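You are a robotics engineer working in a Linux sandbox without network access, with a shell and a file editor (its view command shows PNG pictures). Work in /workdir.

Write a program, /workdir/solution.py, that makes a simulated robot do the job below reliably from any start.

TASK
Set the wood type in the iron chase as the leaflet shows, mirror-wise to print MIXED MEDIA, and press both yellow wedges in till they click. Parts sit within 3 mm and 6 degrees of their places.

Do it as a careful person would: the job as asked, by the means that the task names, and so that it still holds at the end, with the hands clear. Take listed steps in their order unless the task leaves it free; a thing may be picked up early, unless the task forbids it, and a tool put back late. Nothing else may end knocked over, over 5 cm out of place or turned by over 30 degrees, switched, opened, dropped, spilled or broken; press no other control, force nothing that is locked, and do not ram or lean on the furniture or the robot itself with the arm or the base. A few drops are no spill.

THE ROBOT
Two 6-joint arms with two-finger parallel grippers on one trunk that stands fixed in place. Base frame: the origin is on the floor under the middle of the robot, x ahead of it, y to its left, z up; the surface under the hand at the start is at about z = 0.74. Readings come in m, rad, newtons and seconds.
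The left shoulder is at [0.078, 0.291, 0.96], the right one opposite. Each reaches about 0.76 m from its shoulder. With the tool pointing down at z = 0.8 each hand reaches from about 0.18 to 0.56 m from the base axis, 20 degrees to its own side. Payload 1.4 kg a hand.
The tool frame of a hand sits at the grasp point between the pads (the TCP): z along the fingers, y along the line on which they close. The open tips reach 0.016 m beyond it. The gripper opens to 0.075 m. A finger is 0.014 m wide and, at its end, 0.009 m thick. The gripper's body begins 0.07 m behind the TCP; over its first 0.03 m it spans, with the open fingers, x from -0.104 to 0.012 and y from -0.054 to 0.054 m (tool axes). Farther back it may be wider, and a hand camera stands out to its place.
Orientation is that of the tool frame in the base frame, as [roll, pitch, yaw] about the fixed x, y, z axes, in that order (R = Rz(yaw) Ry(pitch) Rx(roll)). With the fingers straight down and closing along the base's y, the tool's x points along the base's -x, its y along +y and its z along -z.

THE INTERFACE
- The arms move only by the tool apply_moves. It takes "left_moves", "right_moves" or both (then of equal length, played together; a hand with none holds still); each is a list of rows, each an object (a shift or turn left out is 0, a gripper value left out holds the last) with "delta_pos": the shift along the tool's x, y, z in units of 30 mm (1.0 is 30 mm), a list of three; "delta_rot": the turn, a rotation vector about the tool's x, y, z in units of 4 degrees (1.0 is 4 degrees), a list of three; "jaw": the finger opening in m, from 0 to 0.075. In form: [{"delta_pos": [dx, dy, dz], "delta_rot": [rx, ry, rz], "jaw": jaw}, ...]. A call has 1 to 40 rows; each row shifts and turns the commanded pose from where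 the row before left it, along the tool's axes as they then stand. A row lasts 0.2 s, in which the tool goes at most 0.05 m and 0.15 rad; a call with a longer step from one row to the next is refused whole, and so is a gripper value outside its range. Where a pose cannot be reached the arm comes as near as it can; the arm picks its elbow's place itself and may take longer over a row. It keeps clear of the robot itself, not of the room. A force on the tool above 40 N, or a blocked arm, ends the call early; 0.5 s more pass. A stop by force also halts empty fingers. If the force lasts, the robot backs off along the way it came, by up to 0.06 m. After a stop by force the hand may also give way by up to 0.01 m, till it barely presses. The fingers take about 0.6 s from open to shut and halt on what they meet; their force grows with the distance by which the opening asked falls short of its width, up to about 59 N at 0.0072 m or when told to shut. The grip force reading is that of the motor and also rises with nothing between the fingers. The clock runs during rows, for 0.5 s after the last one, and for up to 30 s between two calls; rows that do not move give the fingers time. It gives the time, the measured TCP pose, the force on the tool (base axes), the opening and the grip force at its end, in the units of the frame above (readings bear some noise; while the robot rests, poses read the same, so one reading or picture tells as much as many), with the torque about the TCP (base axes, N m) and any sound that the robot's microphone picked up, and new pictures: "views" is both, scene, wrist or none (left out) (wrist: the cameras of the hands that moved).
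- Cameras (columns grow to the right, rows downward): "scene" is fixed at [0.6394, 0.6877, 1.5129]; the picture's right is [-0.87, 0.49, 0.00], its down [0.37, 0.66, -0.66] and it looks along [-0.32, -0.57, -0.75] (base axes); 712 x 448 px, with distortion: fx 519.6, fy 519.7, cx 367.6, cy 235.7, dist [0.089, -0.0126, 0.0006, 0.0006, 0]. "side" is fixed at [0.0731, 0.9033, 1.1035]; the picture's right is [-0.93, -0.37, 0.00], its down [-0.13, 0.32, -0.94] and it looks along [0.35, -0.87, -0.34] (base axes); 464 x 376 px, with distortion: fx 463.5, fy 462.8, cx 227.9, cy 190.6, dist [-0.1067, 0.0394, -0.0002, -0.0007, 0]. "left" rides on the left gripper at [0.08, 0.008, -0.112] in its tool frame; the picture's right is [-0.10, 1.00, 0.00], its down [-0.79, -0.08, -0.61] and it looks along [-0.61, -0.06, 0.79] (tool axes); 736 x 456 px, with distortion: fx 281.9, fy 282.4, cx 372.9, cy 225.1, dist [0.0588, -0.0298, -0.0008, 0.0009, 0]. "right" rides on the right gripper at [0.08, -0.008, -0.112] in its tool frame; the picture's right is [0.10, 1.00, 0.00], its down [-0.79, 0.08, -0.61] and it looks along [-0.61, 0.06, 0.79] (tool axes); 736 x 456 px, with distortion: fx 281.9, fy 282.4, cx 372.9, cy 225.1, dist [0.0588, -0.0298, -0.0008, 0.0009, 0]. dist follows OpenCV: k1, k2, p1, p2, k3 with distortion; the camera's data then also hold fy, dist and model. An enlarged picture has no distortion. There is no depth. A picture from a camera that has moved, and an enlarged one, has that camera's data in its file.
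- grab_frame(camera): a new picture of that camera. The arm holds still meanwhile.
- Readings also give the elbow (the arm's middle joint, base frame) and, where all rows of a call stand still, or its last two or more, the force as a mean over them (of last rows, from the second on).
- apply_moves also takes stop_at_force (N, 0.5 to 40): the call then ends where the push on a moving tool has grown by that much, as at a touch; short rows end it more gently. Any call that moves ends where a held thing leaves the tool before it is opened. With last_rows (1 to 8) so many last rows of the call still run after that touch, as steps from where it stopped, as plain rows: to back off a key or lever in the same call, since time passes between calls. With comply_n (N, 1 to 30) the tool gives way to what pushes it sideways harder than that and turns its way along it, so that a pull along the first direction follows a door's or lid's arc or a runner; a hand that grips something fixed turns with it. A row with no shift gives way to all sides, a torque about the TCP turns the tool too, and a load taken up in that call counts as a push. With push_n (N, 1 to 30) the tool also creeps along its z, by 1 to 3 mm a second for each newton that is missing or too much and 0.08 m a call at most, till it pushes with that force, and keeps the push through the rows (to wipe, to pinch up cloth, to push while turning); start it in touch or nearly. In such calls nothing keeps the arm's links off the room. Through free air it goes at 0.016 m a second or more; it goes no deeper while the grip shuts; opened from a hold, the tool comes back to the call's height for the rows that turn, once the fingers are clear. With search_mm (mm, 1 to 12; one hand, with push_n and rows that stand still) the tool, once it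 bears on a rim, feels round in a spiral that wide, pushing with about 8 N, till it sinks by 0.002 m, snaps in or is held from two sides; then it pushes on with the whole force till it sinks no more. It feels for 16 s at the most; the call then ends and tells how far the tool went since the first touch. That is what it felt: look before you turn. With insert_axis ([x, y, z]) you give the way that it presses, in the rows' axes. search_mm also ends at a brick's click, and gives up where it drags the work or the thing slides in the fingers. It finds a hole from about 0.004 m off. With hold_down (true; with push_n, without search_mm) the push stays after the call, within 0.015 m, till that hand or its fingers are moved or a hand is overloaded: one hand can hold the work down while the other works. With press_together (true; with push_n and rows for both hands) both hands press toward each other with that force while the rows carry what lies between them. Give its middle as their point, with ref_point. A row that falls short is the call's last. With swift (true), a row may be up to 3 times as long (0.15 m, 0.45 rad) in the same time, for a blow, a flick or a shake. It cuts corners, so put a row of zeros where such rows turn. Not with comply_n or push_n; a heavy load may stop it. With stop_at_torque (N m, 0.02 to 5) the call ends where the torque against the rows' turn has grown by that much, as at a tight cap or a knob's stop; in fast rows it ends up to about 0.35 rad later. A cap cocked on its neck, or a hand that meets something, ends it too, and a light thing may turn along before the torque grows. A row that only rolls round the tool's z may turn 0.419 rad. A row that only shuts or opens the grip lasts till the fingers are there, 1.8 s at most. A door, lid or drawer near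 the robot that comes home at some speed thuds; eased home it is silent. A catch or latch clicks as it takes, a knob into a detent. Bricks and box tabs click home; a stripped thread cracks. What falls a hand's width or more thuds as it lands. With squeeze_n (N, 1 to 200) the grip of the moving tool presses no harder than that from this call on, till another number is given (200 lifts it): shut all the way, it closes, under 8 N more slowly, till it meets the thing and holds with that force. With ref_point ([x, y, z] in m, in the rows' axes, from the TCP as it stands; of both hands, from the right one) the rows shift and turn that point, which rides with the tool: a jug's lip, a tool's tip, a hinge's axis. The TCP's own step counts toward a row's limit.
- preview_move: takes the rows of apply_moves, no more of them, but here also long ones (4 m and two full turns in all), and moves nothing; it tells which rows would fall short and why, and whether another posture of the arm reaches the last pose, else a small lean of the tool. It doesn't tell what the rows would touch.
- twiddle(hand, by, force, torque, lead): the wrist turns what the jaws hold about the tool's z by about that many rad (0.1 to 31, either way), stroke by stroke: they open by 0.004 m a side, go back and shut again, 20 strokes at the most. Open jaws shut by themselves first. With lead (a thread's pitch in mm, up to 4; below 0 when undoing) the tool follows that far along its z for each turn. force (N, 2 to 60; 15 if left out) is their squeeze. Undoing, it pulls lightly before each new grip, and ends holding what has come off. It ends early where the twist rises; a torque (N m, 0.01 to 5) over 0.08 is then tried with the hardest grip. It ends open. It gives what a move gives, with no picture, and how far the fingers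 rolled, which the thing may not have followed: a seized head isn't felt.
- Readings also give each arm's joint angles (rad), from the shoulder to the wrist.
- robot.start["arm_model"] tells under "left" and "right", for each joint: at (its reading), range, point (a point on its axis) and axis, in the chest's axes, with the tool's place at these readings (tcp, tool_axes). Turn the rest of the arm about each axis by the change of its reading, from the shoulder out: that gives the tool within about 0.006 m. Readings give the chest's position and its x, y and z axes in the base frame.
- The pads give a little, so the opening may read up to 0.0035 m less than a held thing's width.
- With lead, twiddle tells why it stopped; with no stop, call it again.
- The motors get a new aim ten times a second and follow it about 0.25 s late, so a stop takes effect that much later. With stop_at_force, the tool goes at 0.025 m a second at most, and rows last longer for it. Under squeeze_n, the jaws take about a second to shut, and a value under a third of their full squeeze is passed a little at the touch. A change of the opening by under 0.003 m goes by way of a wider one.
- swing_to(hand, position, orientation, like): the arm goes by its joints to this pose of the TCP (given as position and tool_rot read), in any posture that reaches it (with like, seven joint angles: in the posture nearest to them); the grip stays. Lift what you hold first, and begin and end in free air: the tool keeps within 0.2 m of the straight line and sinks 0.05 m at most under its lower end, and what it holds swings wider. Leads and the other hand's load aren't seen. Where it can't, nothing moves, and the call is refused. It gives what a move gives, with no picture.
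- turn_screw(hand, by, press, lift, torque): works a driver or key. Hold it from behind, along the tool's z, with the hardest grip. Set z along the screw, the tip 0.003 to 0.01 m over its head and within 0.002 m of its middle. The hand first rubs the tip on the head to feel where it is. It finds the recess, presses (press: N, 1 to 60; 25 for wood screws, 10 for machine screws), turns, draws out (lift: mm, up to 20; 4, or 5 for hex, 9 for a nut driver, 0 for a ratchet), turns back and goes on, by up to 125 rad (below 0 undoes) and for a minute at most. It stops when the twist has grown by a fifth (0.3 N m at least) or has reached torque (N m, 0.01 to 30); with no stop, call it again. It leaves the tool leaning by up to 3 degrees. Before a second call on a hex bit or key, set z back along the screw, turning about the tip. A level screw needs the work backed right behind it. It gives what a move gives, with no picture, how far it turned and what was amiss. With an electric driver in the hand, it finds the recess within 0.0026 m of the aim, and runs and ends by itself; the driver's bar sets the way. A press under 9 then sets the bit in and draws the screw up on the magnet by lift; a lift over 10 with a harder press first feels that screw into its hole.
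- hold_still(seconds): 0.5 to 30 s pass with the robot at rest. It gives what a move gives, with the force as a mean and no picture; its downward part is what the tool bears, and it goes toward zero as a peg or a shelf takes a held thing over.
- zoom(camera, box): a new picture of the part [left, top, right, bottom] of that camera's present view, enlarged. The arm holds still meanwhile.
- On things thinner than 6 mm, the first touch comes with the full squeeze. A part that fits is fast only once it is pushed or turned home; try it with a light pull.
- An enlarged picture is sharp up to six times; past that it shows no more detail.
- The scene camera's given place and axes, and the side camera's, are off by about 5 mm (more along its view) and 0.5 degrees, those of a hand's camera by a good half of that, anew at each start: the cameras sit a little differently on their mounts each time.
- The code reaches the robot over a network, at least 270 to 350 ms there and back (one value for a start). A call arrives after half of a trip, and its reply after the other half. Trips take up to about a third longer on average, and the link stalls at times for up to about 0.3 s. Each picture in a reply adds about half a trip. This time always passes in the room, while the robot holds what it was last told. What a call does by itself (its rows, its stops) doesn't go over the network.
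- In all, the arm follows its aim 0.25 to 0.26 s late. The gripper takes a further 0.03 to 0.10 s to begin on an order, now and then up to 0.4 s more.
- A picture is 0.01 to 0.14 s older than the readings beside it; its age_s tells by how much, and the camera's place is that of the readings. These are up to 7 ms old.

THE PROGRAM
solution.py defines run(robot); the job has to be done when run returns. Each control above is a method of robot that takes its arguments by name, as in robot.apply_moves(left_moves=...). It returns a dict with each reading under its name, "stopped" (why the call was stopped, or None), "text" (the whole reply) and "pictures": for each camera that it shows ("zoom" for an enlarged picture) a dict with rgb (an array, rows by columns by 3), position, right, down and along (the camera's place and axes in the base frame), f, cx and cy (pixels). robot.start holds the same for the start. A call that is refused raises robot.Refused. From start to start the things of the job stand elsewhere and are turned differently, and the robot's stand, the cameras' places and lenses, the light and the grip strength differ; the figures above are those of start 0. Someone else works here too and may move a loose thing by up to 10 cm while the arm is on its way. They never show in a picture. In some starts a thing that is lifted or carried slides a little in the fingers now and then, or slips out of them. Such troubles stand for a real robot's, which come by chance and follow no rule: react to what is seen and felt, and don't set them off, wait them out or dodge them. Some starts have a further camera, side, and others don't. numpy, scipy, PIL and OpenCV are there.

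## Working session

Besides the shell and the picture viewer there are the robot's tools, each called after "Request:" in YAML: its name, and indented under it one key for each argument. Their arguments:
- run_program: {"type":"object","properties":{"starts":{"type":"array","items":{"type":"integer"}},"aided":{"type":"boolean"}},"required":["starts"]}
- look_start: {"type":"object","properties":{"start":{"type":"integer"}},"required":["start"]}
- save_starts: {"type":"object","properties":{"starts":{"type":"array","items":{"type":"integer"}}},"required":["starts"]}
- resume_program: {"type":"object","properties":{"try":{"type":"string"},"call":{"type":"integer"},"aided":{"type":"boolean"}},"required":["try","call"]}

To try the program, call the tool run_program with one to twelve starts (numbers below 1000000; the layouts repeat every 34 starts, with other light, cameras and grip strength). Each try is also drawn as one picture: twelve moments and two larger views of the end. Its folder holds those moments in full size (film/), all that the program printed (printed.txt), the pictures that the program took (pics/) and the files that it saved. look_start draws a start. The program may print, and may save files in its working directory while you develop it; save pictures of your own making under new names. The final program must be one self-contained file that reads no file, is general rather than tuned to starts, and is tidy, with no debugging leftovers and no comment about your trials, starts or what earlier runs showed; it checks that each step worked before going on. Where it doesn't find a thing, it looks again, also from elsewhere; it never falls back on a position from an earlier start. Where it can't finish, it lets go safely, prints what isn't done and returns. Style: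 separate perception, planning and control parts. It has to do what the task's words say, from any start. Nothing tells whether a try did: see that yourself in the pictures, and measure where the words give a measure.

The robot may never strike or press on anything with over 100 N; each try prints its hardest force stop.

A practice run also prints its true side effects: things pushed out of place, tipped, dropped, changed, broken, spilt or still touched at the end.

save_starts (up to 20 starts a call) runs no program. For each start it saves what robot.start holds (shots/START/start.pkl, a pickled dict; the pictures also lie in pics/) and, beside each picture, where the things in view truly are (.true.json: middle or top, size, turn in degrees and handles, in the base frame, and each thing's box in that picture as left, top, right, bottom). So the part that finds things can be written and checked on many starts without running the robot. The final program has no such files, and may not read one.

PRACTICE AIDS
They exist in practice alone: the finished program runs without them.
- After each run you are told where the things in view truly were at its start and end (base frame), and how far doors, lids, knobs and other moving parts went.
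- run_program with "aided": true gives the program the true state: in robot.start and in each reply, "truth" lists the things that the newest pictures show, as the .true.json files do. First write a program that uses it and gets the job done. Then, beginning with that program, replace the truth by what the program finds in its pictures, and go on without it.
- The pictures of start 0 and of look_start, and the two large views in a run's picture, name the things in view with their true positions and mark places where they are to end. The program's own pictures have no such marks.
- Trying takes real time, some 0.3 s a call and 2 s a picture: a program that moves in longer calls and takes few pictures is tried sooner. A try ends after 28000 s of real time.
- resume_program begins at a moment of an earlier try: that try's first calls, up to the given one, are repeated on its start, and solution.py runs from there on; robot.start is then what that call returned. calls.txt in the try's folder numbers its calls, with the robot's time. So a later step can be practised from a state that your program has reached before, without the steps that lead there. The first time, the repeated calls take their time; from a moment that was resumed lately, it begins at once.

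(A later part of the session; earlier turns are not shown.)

Request:
run_program:
  starts: [25,26,27,28]

```text
start 25: the program ran to its end; ended at 1130 s after 522 calls; force stops 0; side effects: none; picture: runs/038_start25/film.png
truly, at the start (base frame, m): iron chase middle [0.479, 0.166, 0.754], turned -90.0 degrees; letter m block middle [0.589, 0.337, 0.758], turned -109.0 degrees; letter i block middle [0.502, -0.162, 0.758], turned 173.0 degrees; letter x block middle [0.352, 0.165, 0.752], turned 125.0 degrees; letter e block middle [0.52, -0.106, 0.758], turned 109.0 degrees; letter d block middle [0.667, 0.405, 0.758], turned 89.0 degrees; red diamond block middle [0.681, -0.109, 0.758], turned 139.0 degrees; blue star block middle [0.442, -0.138, 0.758], turned -73.0 degrees; letter m block middle [0.434, 0.502, 0.758], turned 116.0 degrees; letter e block middle [0.541, -0.23, 0.756], turned 15.0 degrees; letter d block middle [0.51, 0.436, 0.758], turned -20.0 degrees; letter i block middle [0.568, 0.185, 0.758], turned -8.0 degrees; letter a block middle [0.534, 0.508, 0.758], turned -17.0 degrees; spacing bar middle [0.624, 0.166, 0.752], turned -88.0 degrees; yellow wedge middle [0.674, 0.306, 0.756], turned 178.0 degrees; yellow wedge middle [0.495, -0.025, 0.756], turned -26.0 degrees
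truly, at the end (base frame, m): iron chase middle [0.48, 0.166, 0.754], turned -90.0 degrees; letter m block middle [0.45, 0.121, 0.763], turned -90.0 degrees; letter i block middle [0.45, 0.2, 0.763], turned 90.0 degrees; letter x block middle [0.509, 0.14, 0.763], turned 90.0 degrees; letter e block middle [0.45, 0.151, 0.763], turned -90.0 degrees; letter d block middle [0.45, 0.178, 0.763], turned -90.0 degrees; red diamond block middle [0.509, 0.225, 0.763], turned 90.0 degrees; blue star block middle [0.45, 0.087, 0.763], turned -90.0 degrees; letter m block middle [0.509, 0.09, 0.763], turned -90.0 degrees; letter e block middle [0.509, 0.167, 0.763], turned -90.0 degrees; letter d block middle [0.509, 0.194, 0.763], turned -90.0 degrees; letter i block middle [0.509, 0.116, 0.763], turned -90.0 degrees; letter a block middle [0.45, 0.225, 0.763], turned -90.0 degrees; spacing bar middle [0.48, 0.165, 0.757], turned -90.0 degrees; yellow wedge middle [0.45, 0.251, 0.762], turned 90.0 degrees; yellow wedge middle [0.509, 0.251, 0.762], turned -90.0 degrees
Setback: the red diamond is not where it was.
Setback: the spacing bar lies otherwise than thought.
Setback: the spacing bar lies otherwise than thought.
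Setback: the spacing bar lies otherwise than thought.
Setback: the spacing bar has slipped from the fingers.
Setback: the fingers do not get around the spacing bar.
Setback: the spacing bar lies otherwise than thought.
The type is set and both wedges have clicked.

start 26: the program ran to its end; ended at 1063 s after 480 calls; force stops 0; side effects: none; picture: runs/038_start26/film.png
truly, at the start (base frame, m): iron chase middle [0.332, 0.15, 0.754], turned -90.0 degrees; letter m block middle [0.479, 0.264, 0.758], turned -57.0 degrees; letter i block middle [0.446, -0.231, 0.758], turned -174.0 degrees; letter x block middle [0.374, 0.325, 0.758], turned 76.0 degrees; letter e block middle [0.436, -0.087, 0.758], turned 70.0 degrees; letter d block middle [0.212, 0.341, 0.755], turned 140.0 degrees; red diamond block middle [0.536, -0.141, 0.758], turned -24.0 degrees; blue star block middle [0.291, -0.209, 0.758], turned -117.0 degrees; letter m block middle [0.339, 0.497, 0.758], turned 157.0 degrees; letter e block middle [0.494, -0.249, 0.756], turned 138.0 degrees; letter d block middle [0.215, 0.226, 0.754], turned 170.0 degrees; letter i block middle [0.254, -0.127, 0.758], turned -168.0 degrees; letter a block middle [0.235, 0.448, 0.758], turned 100.0 degrees; spacing bar middle [0.483, 0.124, 0.752], turned -52.0 degrees; yellow wedge middle [0.401, 0.567, 0.748], turned -68.0 degrees; yellow wedge middle [0.376, -0.261, 0.748], turned -116.0 degrees
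truly, at the end (base frame, m): iron chase middle [0.333, 0.147, 0.754], turned -90.0 degrees; letter m block middle [0.363, 0.072, 0.763], turned -90.0 degrees; letter i block middle [0.363, 0.098, 0.763], turned -90.0 degrees; letter x block middle [0.363, 0.122, 0.763], turned -90.0 degrees; letter e block middle [0.304, 0.133, 0.763], turned -90.0 degrees; letter d block middle [0.363, 0.176, 0.763], turned -90.0 degrees; red diamond block middle [0.363, 0.207, 0.763], turned 90.0 degrees; blue star block middle [0.304, 0.069, 0.763], turned -90.0 degrees; letter m block middle [0.304, 0.103, 0.763], turned -90.0 degrees; letter e block middle [0.363, 0.149, 0.763], turned -90.0 degrees; letter d block middle [0.305, 0.16, 0.763], turned -90.0 degrees; letter i block middle [0.305, 0.182, 0.763], turned -90.0 degrees; letter a block middle [0.304, 0.207, 0.763], turned -90.0 degrees; spacing bar middle [0.334, 0.147, 0.757], turned -90.0 degrees; yellow wedge middle [0.363, 0.233, 0.762], turned 90.0 degrees; yellow wedge middle [0.304, 0.233, 0.762], turned -89.0 degrees
Setback: the letter D does not go in.
Setback: the yellow wedge does not go in.
The type is set and both wedges have clicked.

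start 27: the program ran to its end; ended at 1202 s after 571 calls; force stops 0; side effects: none; picture: runs/038_start27/film.png
truly, at the start (base frame, m): iron chase middle [0.482, 0.1, 0.754], turned -90.0 degrees; letter m block middle [0.361, 0.336, 0.754], turned 95.0 degrees; letter i block middle [0.534, -0.082, 0.758], turned 105.0 degrees; letter x block middle [0.531, 0.506, 0.755], turned 129.0 degrees; letter e block middle [0.358, -0.221, 0.752], turned 10.0 degrees; letter d block middle [0.628, 0.411, 0.758], turned -11.0 degrees; red diamond block middle [0.48, -0.215, 0.758], turned -114.0 degrees; blue star block middle [0.523, -0.142, 0.758], turned 3.0 degrees; letter m block middle [0.406, 0.456, 0.758], turned -138.0 degrees; letter e block middle [0.654, -0.231, 0.758], turned 120.0 degrees; letter d block middle [0.357, 0.074, 0.754], turned -122.0 degrees; letter i block middle [0.552, -0.261, 0.758], turned -79.0 degrees; letter a block middle [0.596, 0.169, 0.758], turned 77.0 degrees; spacing bar middle [0.657, 0.036, 0.752], turned 103.0 degrees; yellow wedge middle [0.523, 0.26, 0.756], turned -64.0 degrees; yellow wedge middle [0.454, -0.07, 0.756], turned 148.0 degrees
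truly, at the end (base frame, m): iron chase middle [0.483, 0.099, 0.754], turned -90.0 degrees; letter m block middle [0.512, 0.024, 0.763], turned -90.0 degrees; letter i block middle [0.512, 0.05, 0.763], turned 90.0 degrees; letter x block middle [0.512, 0.074, 0.763], turned 90.0 degrees; letter e block middle [0.512, 0.101, 0.763], turned -90.0 degrees; letter d block middle [0.453, 0.112, 0.763], turned -90.0 degrees; red diamond block middle [0.512, 0.159, 0.763], turned 90.0 degrees; blue star block middle [0.453, 0.021, 0.763], turned 90.0 degrees; letter m block middle [0.453, 0.055, 0.763], turned -90.0 degrees; letter e block middle [0.453, 0.085, 0.763], turned -90.0 degrees; letter d block middle [0.512, 0.128, 0.763], turned -90.0 degrees; letter i block middle [0.453, 0.134, 0.763], turned 90.0 degrees; letter a block middle [0.453, 0.159, 0.763], turned -90.0 degrees; spacing bar middle [0.483, 0.099, 0.757], turned 90.0 degrees; yellow wedge middle [0.512, 0.185, 0.762], turned 90.0 degrees; yellow wedge middle [0.453, 0.185, 0.762], turned 91.0 degrees
Setback: the letter E is not where it was.
Setback: the spacing bar does not go in.
Setback: the spacing bar lies otherwise than thought.
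The type is set and both wedges have clicked.

start 28: the program ran to its end; ended at 1462 s after 626 calls; force stops 0; side effects: none; picture: runs/038_start28/film.png
truly, at the start (base frame, m): iron chase middle [0.512, -0.045, 0.754], turned -92.0 degrees; letter m block middle [0.302, 0.385, 0.752], turned -9.0 degrees; letter i block middle [0.321, 0.01, 0.755], turned -132.0 degrees; letter x block middle [0.563, 0.361, 0.758], turned -178.0 degrees; letter e block middle [0.594, -0.187, 0.758], turned 94.0 degrees; letter d block middle [0.488, 0.487, 0.758], turned -124.0 degrees; red diamond block middle [0.319, -0.191, 0.756], turned -43.0 degrees; blue star block middle [0.474, -0.205, 0.758], turned -56.0 degrees; letter m block middle [0.615, 0.293, 0.758], turned 2.0 degrees; letter e block middle [0.388, -0.194, 0.758], turned -45.0 degrees; letter d block middle [0.309, 0.261, 0.755], turned 120.0 degrees; letter i block middle [0.429, -0.273, 0.758], turned 39.0 degrees; letter a block middle [0.38, 0.332, 0.758], turned 39.0 degrees; spacing bar middle [0.624, -0.018, 0.752], turned -97.0 degrees; yellow wedge middle [0.324, 0.124, 0.755], turned -51.0 degrees; yellow wedge middle [0.5, -0.352, 0.75], turned -22.0 degrees
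truly, at the end (base frame, m): iron chase middle [0.513, -0.045, 0.754], turned -92.0 degrees; letter m block middle [0.539, -0.122, 0.763], turned -92.0 degrees; letter i block middle [0.54, -0.096, 0.763], turned -92.0 degrees; letter x block middle [0.541, -0.072, 0.763], turned -92.0 degrees; letter e block middle [0.483, -0.058, 0.763], turned -92.0 degrees; letter d block middle [0.484, -0.032, 0.763], turned -92.0 degrees; red diamond block middle [0.545, 0.013, 0.763], turned 88.0 degrees; blue star block middle [0.48, -0.122, 0.763], turned 88.0 degrees; letter m block middle [0.481, -0.089, 0.763], turned -92.0 degrees; letter e block middle [0.542, -0.045, 0.763], turned -92.0 degrees; letter d block middle [0.543, -0.018, 0.763], turned -92.0 degrees; letter i block middle [0.485, -0.01, 0.763], turned 88.0 degrees; letter a block middle [0.486, 0.016, 0.763], turned -92.0 degrees; spacing bar middle [0.513, -0.046, 0.757], turned -92.0 degrees; yellow wedge middle [0.324, 0.124, 0.755], turned -50.0 degrees; yellow wedge middle [0.5, -0.352, 0.75], turned -22.0 degrees
Setback: no grip is found for the spacing bar.
Setback: no grip is found for the yellow wedge.
Setback: no grip is found for the yellow wedge.
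Setback: no grip is found for the yellow wedge.
Setback: no grip is found for the yellow wedge.
Setback: no grip is found for the yellow wedge.
Setback: no grip is found for the yellow wedge.
Setback: no grip is found for the yellow wedge.
Setback: no grip is found for the yellow wedge.
Setback: no grip is found for the yellow wedge.
Setback: no grip is found for the yellow wedge.
Setback: no grip is found for the yellow wedge.
Setback: no grip is found for the yellow wedge.
Setback: no grip is found for the yellow wedge.
Setback: no grip is found for the yellow wedge.
Setback: no grip is found for the yellow wedge.
Setback: no grip is found for the yellow wedge.
Setback: no grip is found for the yellow wedge.
Setback: no grip is found for the yellow wedge.
Setback: no grip is found for the yellow wedge.
Setback: no grip is found for the yellow wedge.
Setback: no grip is found for the yellow wedge.
Setback: no grip is found for the yellow wedge.
Setback: no grip is found for the yellow wedge.
Setback: no grip is found for the yellow wedge.
Setback: no grip is found for the yellow wedge.
Setback: no grip is found for the yellow wedge.
Setback: no grip is found for the yellow wedge.
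Setback: no grip is found for the yellow wedge.
Setback: no grip is found for the yellow wedge.
Setback: no grip is found for the yellow wedge.
Stopped, since the work makes no headway.
Not done: yellow wedge (far row), yellow wedge (near row).
```

View /workdir/runs/038_start28/film.png

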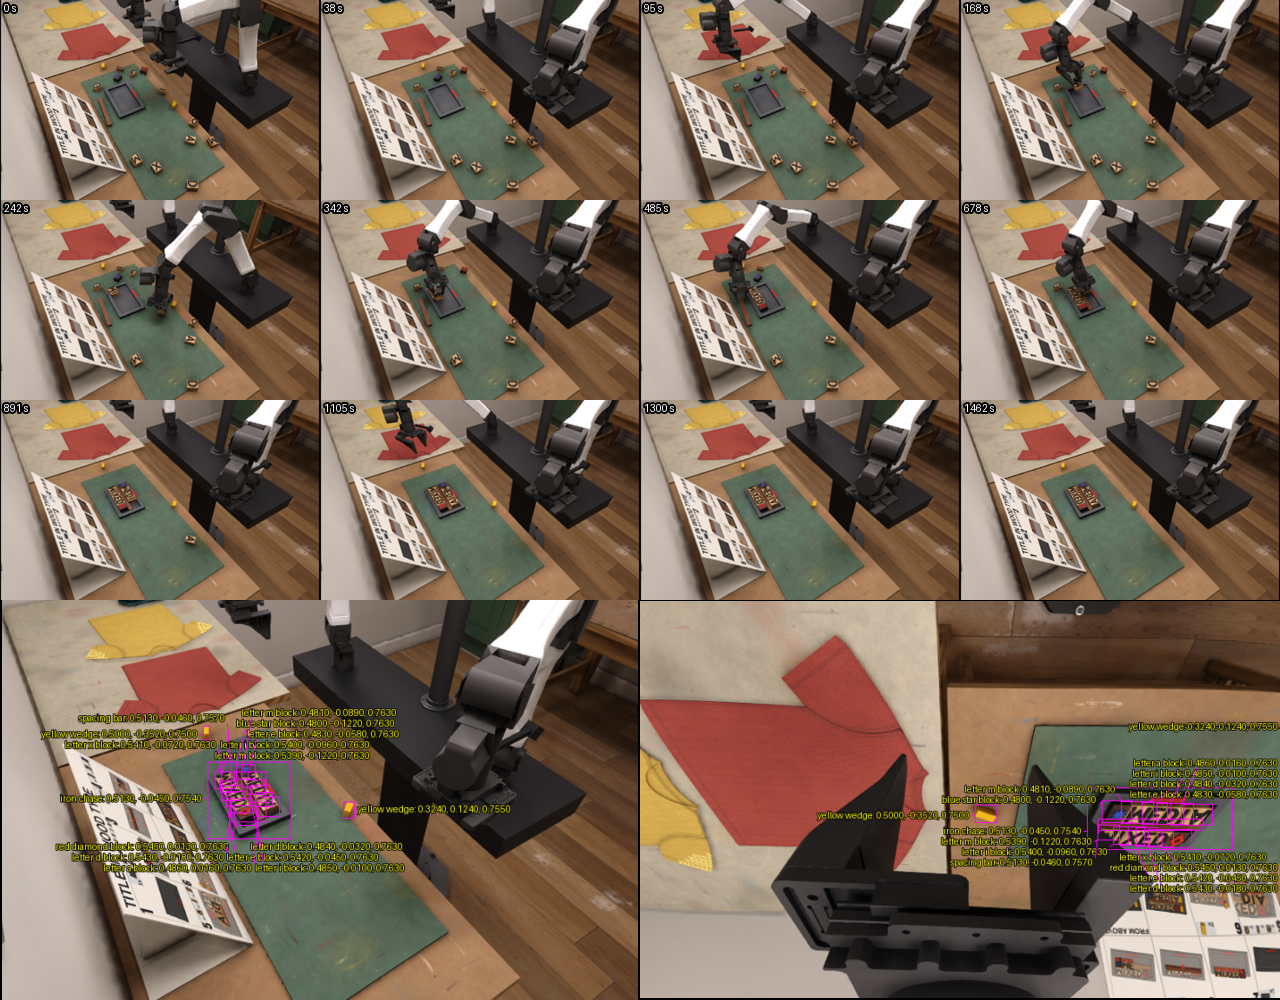

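```bash
cd /workdir; cat exp/dev.py; ls runs/038_start28
```

```text
# ---- development logging (not part of the final program) ----
import pickle, time, traceback, functools
np.set_printoptions(precision=1, suppress=True, linewidth=200)
_U = np.r_[[1e3] * 3, [1 / DEG] * 3]
_S = dict(t=0, call=0, truth=[], depth=0, ts=None, shots=[])
_F = open('log.txt', 'w')
def log(*a):
    print('#%d' % _S['call'], ' '.join(' '.join(map(str, a)).split()).replace('[ ', '[') if 'Traceback' not in str(a[0]) else a[0], file=_F, flush=True)
def _fmt(f): 
    return '(%.1f %.1f %.1f | %.1f %.1f y%.1f)' % (*f[:3, 3] * 1e3, np.arcsin(f[2, 1]) / DEG, -np.arcsin(f[2, 0]) / DEG, heading(f) / DEG)
def _true_in_chase(kind, est):
    T = _S['truth']; C = [t for t in T if t['name'] == 'iron chase'] or _S.get('lastC')
    if not C: return ''
    _S['lastC'] = C
    Cf = shift(*C[0]['centre']) @ turn(Z, C[0]['yaw'] * DEG) @ shift(z=-.008); best = None
    for t in T:
        if kind.name.lower() in t['name']:
            h = kind.size[2] + (.002 if 'block' in t['name'] else 0)
            f = inverse(Cf) @ shift(*t['centre']) @ turn(Z, t['yaw'] * DEG) @ shift(z=-h / 2)
            d = np.linalg.norm(f[:3, 3] - est[:3, 3])
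            if best is None or d < best[0]: best = (d, f, t)
    return '' if best is None else 'TRUE(%.1f %.1f %.1f | tilt %d y%.0f)' % (*best[1][:3, 3] * 1e3, best[2]['tilt'], heading(best[1]) / DEG)
def _part(part):
    w = _S['ts'].world; e = inverse(w.chase) @ part.frame
    return part.kind.name + ' inchase' + _fmt(e) + ' ' + _true_in_chase(part.kind, e)
class _Robot:
    def __init__(s, r): s.r = r; s.start = r.start; s.Refused = r.Refused; _S['truth'] = r.start.get('truth', [])
    def __getattr__(s, n):
        def f(**k):
            r = getattr(s.r, n)(**k); _S['call'] += 1; _S['t'] = r.get('time_s', _S['t'])
            if r.get('truth') and r.get('pictures'):
                T = r['truth']; _S['truth'] = T['things'] if isinstance(T, dict) else T
            if n == 'apply_moves':
                side = 'left' if 'left_moves' in k else 'right'
                extra = [l for l in r['text'].splitlines() if not l.startswith(('time_s', 'left_', 'right_', 'chest', 'truth')) and 'joints allow' not in l]
                log('. move', side[0], len(k[side + '_moves']), 'gap %.1f' % (r[side + '_finger_gap'] * 1e3), 'F', r[side + '_contact_force'], r['stopped'] or '', ' / '.join(extra)[:260])
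            return r
        return f
def _wrap(cls, name, before=None, after=None):
    orig = getattr(cls, name) if cls else globals()[name]
    @functools.wraps(orig)
    def f(*a, **k):
        if before: log(name, before(*a, **k)); _S['depth'] += 1
        try: r = orig(*a, **k)
        except (Setback, Stuck) as e:
            if not hasattr(e, 'logged'): log('!!', type(e).__name__, e); e.logged = 1
            raise
        finally:
            if before: _S['depth'] -= 1
        if after:
            t = after(r, *a, **k)
            if t: log(name, '->', t)
        return r
    setattr(cls, name, f) if cls else globals().__setitem__(name, f)
def _gd(p):
    if p is None: return 'None'
    g = p.grip; x = g.tool[:3, 0]
    return '%s %s cost %.1f pitch %+d tool(x%s y%s) open %.0f %s %s' % (p.part.kind.name, p.arm.side, p.cost, round(np.degrees(-np.arcsin(x[2]))), g.tool[:3, 0], g.tool[:3, 1], g.opening * 1e3, _fmt(p.part.frame), 'DIRECT' if p.spot is None else 'to ' + _fmt(p.spot))
def _shot(r, arm, *a, **k):
    w = _S['ts'].world
    _S['shots'].append(dict(call=_S['call'], side=arm.side, tool=arm.tool(), camera=r.camera.copy(), gap=arm.gap, truth=_S['truth'], chase=w and w.chase.copy(),
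        parts=w and [(p.kind.name, p.frame.copy(), p.quality, p.place and PLACES.index(p.place)) for p in w.parts]))
    pickle.dump(dict(shots=_S['shots'], table=w and {k: v for k, v in w.table.__dict__.items() if k != 'green'}), open('shots.pkl', 'wb'))
_wrap(None, 'plan_move', after=lambda r, *a: _gd(r))
_wrap(None, 'fit_held', after=lambda r, pic, kind, tool, hold, *a: 'score %.2f share %.2f change %s' % (r.score, r.share, to_twist(inverse(hold) @ inverse(tool) @ r.frame) * _U))
_wrap(None, 'calibrate', after=lambda r, s: '%d sightings %s %s %s' % (len(s), r[0]['left'] / DEG, r[0]['right'] / DEG, _fmt(r[1])))
_wrap(None, 'route', after=lambda r, *a: 'vias %d' % (len(r) - 1) if len(r) > 1 else '')
_wrap(Arm, 'look', after=_shot)
_wrap(Arm, 'settle', after=lambda r, arm, tool, *a, **k: '%s' % (difference(arm.tool(), tool) * _U))
_wrap(World, 'measure', after=lambda r, w, pic, part: '%s%s score %.2f share %.2f change %s' % ('SET ' * bool(part.place), part.kind.name, r.score, r.share, to_twist(inverse(part.frame) @ r.frame) * _U))
_wrap(World, 'fit_chase', after=lambda r, *a, **k: 'score %.2f share %.2f' % (r.score, r.share))
_wrap(None, 'identify', after=lambda r, *a: '%s %.2f %.2f %s' % (r[0] and r[0].name, r[1].score, r[1].share, _fmt(r[1].frame)) if r[1].score > .6 else '')
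_wrap(World, 'admit', after=lambda r, w, pic, kind, fit, *a: '%s score %.2f share %.2f %s %s' % (kind and kind.name, fit.score, fit.share, _fmt(fit.frame), 'ADDED') if w.parts and w.parts[-1].frame is fit.frame else '')
_o_send = Arm.send; _S['sends'] = []
def _send(arm, aims, jaw=None):
    import sys
    rec = dict(call=_S['call'] + 1, side=arm.side, before=arm.read_joints(), aim0=solve(arm.side, arm.aim)[0], aims=solve(arm.side, np.array(aims))[0], state=arm.play.state.copy(),
               touching=sys._getframe(1).f_locals.get('touching'), by=sys._getframe(2).f_code.co_name, loaded=bool(_S['ts'].load))
    r = _o_send(arm, aims, jaw); _S['sends'].append(dict(rec, after=arm.read_joints(), done=r, t=_S['t'])); pickle.dump(_S['sends'], open('sends.pkl', 'wb')); return r
Arm.send = _send
_o_tc = World.track_chase
def _tc(w, pic, held=None):
    c = w.chase; r = _o_tc(w, pic, held); log('track_chase', r, to_twist(inverse(c) @ w.chase) * _U, _part(held) if held else ''); return r
World.track_chase = _tc
for _n in ('survey', 'search', 'shunt', 'push_bar', 'let_go', 'put_down', 'line_up', 'press', 'proofread', 'unload'): _wrap(Typesetter, _n, before=lambda *a, **k: '')
_wrap(Typesetter, 'look_at', before=lambda s, p, *a: p * 1e3)
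_wrap(Typesetter, 'take', before=lambda s, p: p.part.kind.name)
_wrap(Typesetter, 'advance', before=lambda s, p: '==== %d %s cpu %.0f' % (PLACES.index(p), p.kind.name, time.process_time()))
_wrap(Typesetter, 'set_in', before=lambda s, p, *a: _fmt(p.frame))
_wrap(Typesetter, 'inspect', after=lambda r, s, arm, part: '%s place %s' % (_part(part), part.place and part.place.frame[:2, 3] * 1e3))
_wrap(World, 'forget', after=lambda r, w, part: _part(part))
_wrap(None, 'identify_fallen', after=lambda r, pic, pt, kind, *a: '%s %.2f %.2f %s z%s' % (kind.name, r.score, r.share, _fmt(r.frame), r.frame[:3, 2]) if r.score > .55 else '')
_o_rt = World.review_type
def _rt(w, pic):
    before = {p: p.place for p in w.parts}; _o_rt(w, pic)
    for p in w.parts:
        if before.get(p) is not p.place: log('PLACE', p.place and PLACES.index(p.place), _part(p))
World.review_type = _rt
_o_init = Typesetter.__init__
def _init(s, robot): _S['ts'] = s; _o_init(s, robot)
Typesetter.__init__ = _init
_o_run = run
_o_survey = Typesetter.survey
def _survey(s):
    _o_survey(s)
    if _S.get('resumed'): s.proofread()
Typesetter.survey = _survey
def run(robot):
    robot = _Robot(robot)
    if 'left' not in robot.start.get('pictures', {}):
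        _S['resumed'] = True; robot.start = dict(robot.start, pictures={s: robot.grab_frame(camera=s)['pictures'][s] for s in SIDES})
    try: _o_run(robot)
    except Exception:
        log(traceback.format_exc()); print('CRASH', traceback.format_exc()[-300:])
    log('END cpu %.0f' % time.process_time())
calls.txt
film
film.png
pics
printed.txt
solution.py
```

Request:
save_starts:
  starts: [20,21,22,23,24,25,26,27,28]

```text
shots/20: start.pkl, pics/000_scene.true.json, pics/000_right.true.json, pics/000_left.true.json, pics/000_side.true.json
shots/21: start.pkl, pics/000_scene.true.json, pics/000_right.true.json, pics/000_left.true.json, pics/000_side.true.json
shots/22: start.pkl, pics/000_scene.true.json, pics/000_right.true.json, pics/000_left.true.json, pics/000_side.true.json
shots/23: start.pkl, pics/000_scene.true.json, pics/000_right.true.json, pics/000_left.true.json, pics/000_side.true.json
shots/24: start.pkl, pics/000_scene.true.json, pics/000_right.true.json, pics/000_left.true.json, pics/000_side.true.json
shots/25: start.pkl, pics/000_scene.true.json, pics/000_right.true.json, pics/000_left.true.json, pics/000_side.true.json
shots/26: start.pkl, pics/000_scene.true.json, pics/000_right.true.json, pics/000_left.true.json, pics/000_side.true.json
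shots/27: start.pkl, pics/000_scene.true.json, pics/000_right.true.json, pics/000_left.true.json, pics/000_side.true.json
shots/28: start.pkl, pics/000_scene.true.json, pics/000_right.true.json, pics/000_left.true.json, pics/000_side.true.json
```

```bash
cd /workdir; sed -n 1,287p src/b_shapes.py | grep -n -i -A12 "^WEDGE\|^CHASE\|^PLACES\|def hand_points\|def places\|^BED\|class Place" | head -150
```

```text
182:WEDGE, BAR, CHASE = wedge(), spacing_bar(), chase()
183-
184-MAT_TOP, MAT_HALF = 0.746, np.array([0.156, 0.39])
185:BED_HALF, BED_FLOOR, RED_MARK = np.array([94.4, 50.1]) * MM, 5 * MM, shift(y=-58.15 * MM)
186-FAR_ROW = (LETTER_M, LETTER_I, LETTER_X, LETTER_E, LETTER_D, DIAMOND)
187-NEAR_ROW = (STAR, LETTER_M, LETTER_E, LETTER_D, LETTER_I, LETTER_A)
188-SMALL_KINDS = tuple(dict.fromkeys(FAR_ROW + NEAR_ROW + (WEDGE,)))
189-
190-
191-@dataclass(eq=False)
192:class Place:
193-    """Where a part belongs in the chase when all is pushed up into the far right corner."""
194-    kind: Kind
195-    frame: np.ndarray
196-    row: str
197-
198-
199-def row_places(kinds, row, far_side):
200-    end, places = BED_HALF[0], []
201-    for kind in kinds:
202-        width, depth, _ = kind.size
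203-        places.append(Place(kind, shift(end - width / 2, far_side - depth / 2, BED_FLOOR), row))
204-        end -= width
--
216:PLACES = leaflet_order()
217-BAR_PLACE = next(place for place in PLACES if place.kind is BAR)
218-NEEDED = Counter(place.kind for place in PLACES)
219-
220-
221-def chase_boxes(frame):
222-    """The chase's floor and its four walls."""
223-    (x, y), (outer_x, outer_y, top) = BED_HALF, CHASE.size * (0.5, 0.5, 1)
224-    corners = [((-x, -y, 0), (x, y, BED_FLOOR)),
225-               ((x, -outer_y, 0), (outer_x, outer_y, top)), ((-outer_x, -outer_y, 0), (-x, outer_y, top)),
226-               ((-x, y, 0), (x, outer_y, top)), ((-x, -outer_y, 0), (x, -y, top))]
227-    return [(frame, np.array(low), np.array(high)) for low, high in corners]
228-
--
277:def hand_points(gap):
278-    """Points spread over the outside of the fingers, the gripper's body and the camera."""
279-    finger = []
280-    for z, back, thickness in FINGER_STEPS:
281-        xs = np.linspace(7, back, 2 + (7 - back) // (8 if z > 0 else 16))
282-        finger += [(x, thickness, z) for x in xs] + [(x, 0, z) for x in (xs if z > 0 else xs[-2:])]
283-    body = list(itertools.product((12, -27, -65, -104), (-54, -18, 18, 54), (-70,)))
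284-    body += list(itertools.product((12, -104), (-54, 54), (-100,))) + [(-75, 0, -190), (-75, 0, -140)]
285-    camera = [(x, y, z) for x, z in ((62, -108), (84, -102), (104, -118)) for y in (-25, 0, 25)]
286-    camera += [(39, -20, -105), (39, 20, -105)]
287-    return np.vstack([on_finger(finger, gap, 1), on_finger(finger, gap, -1), np.array(body + camera) * MM])
```

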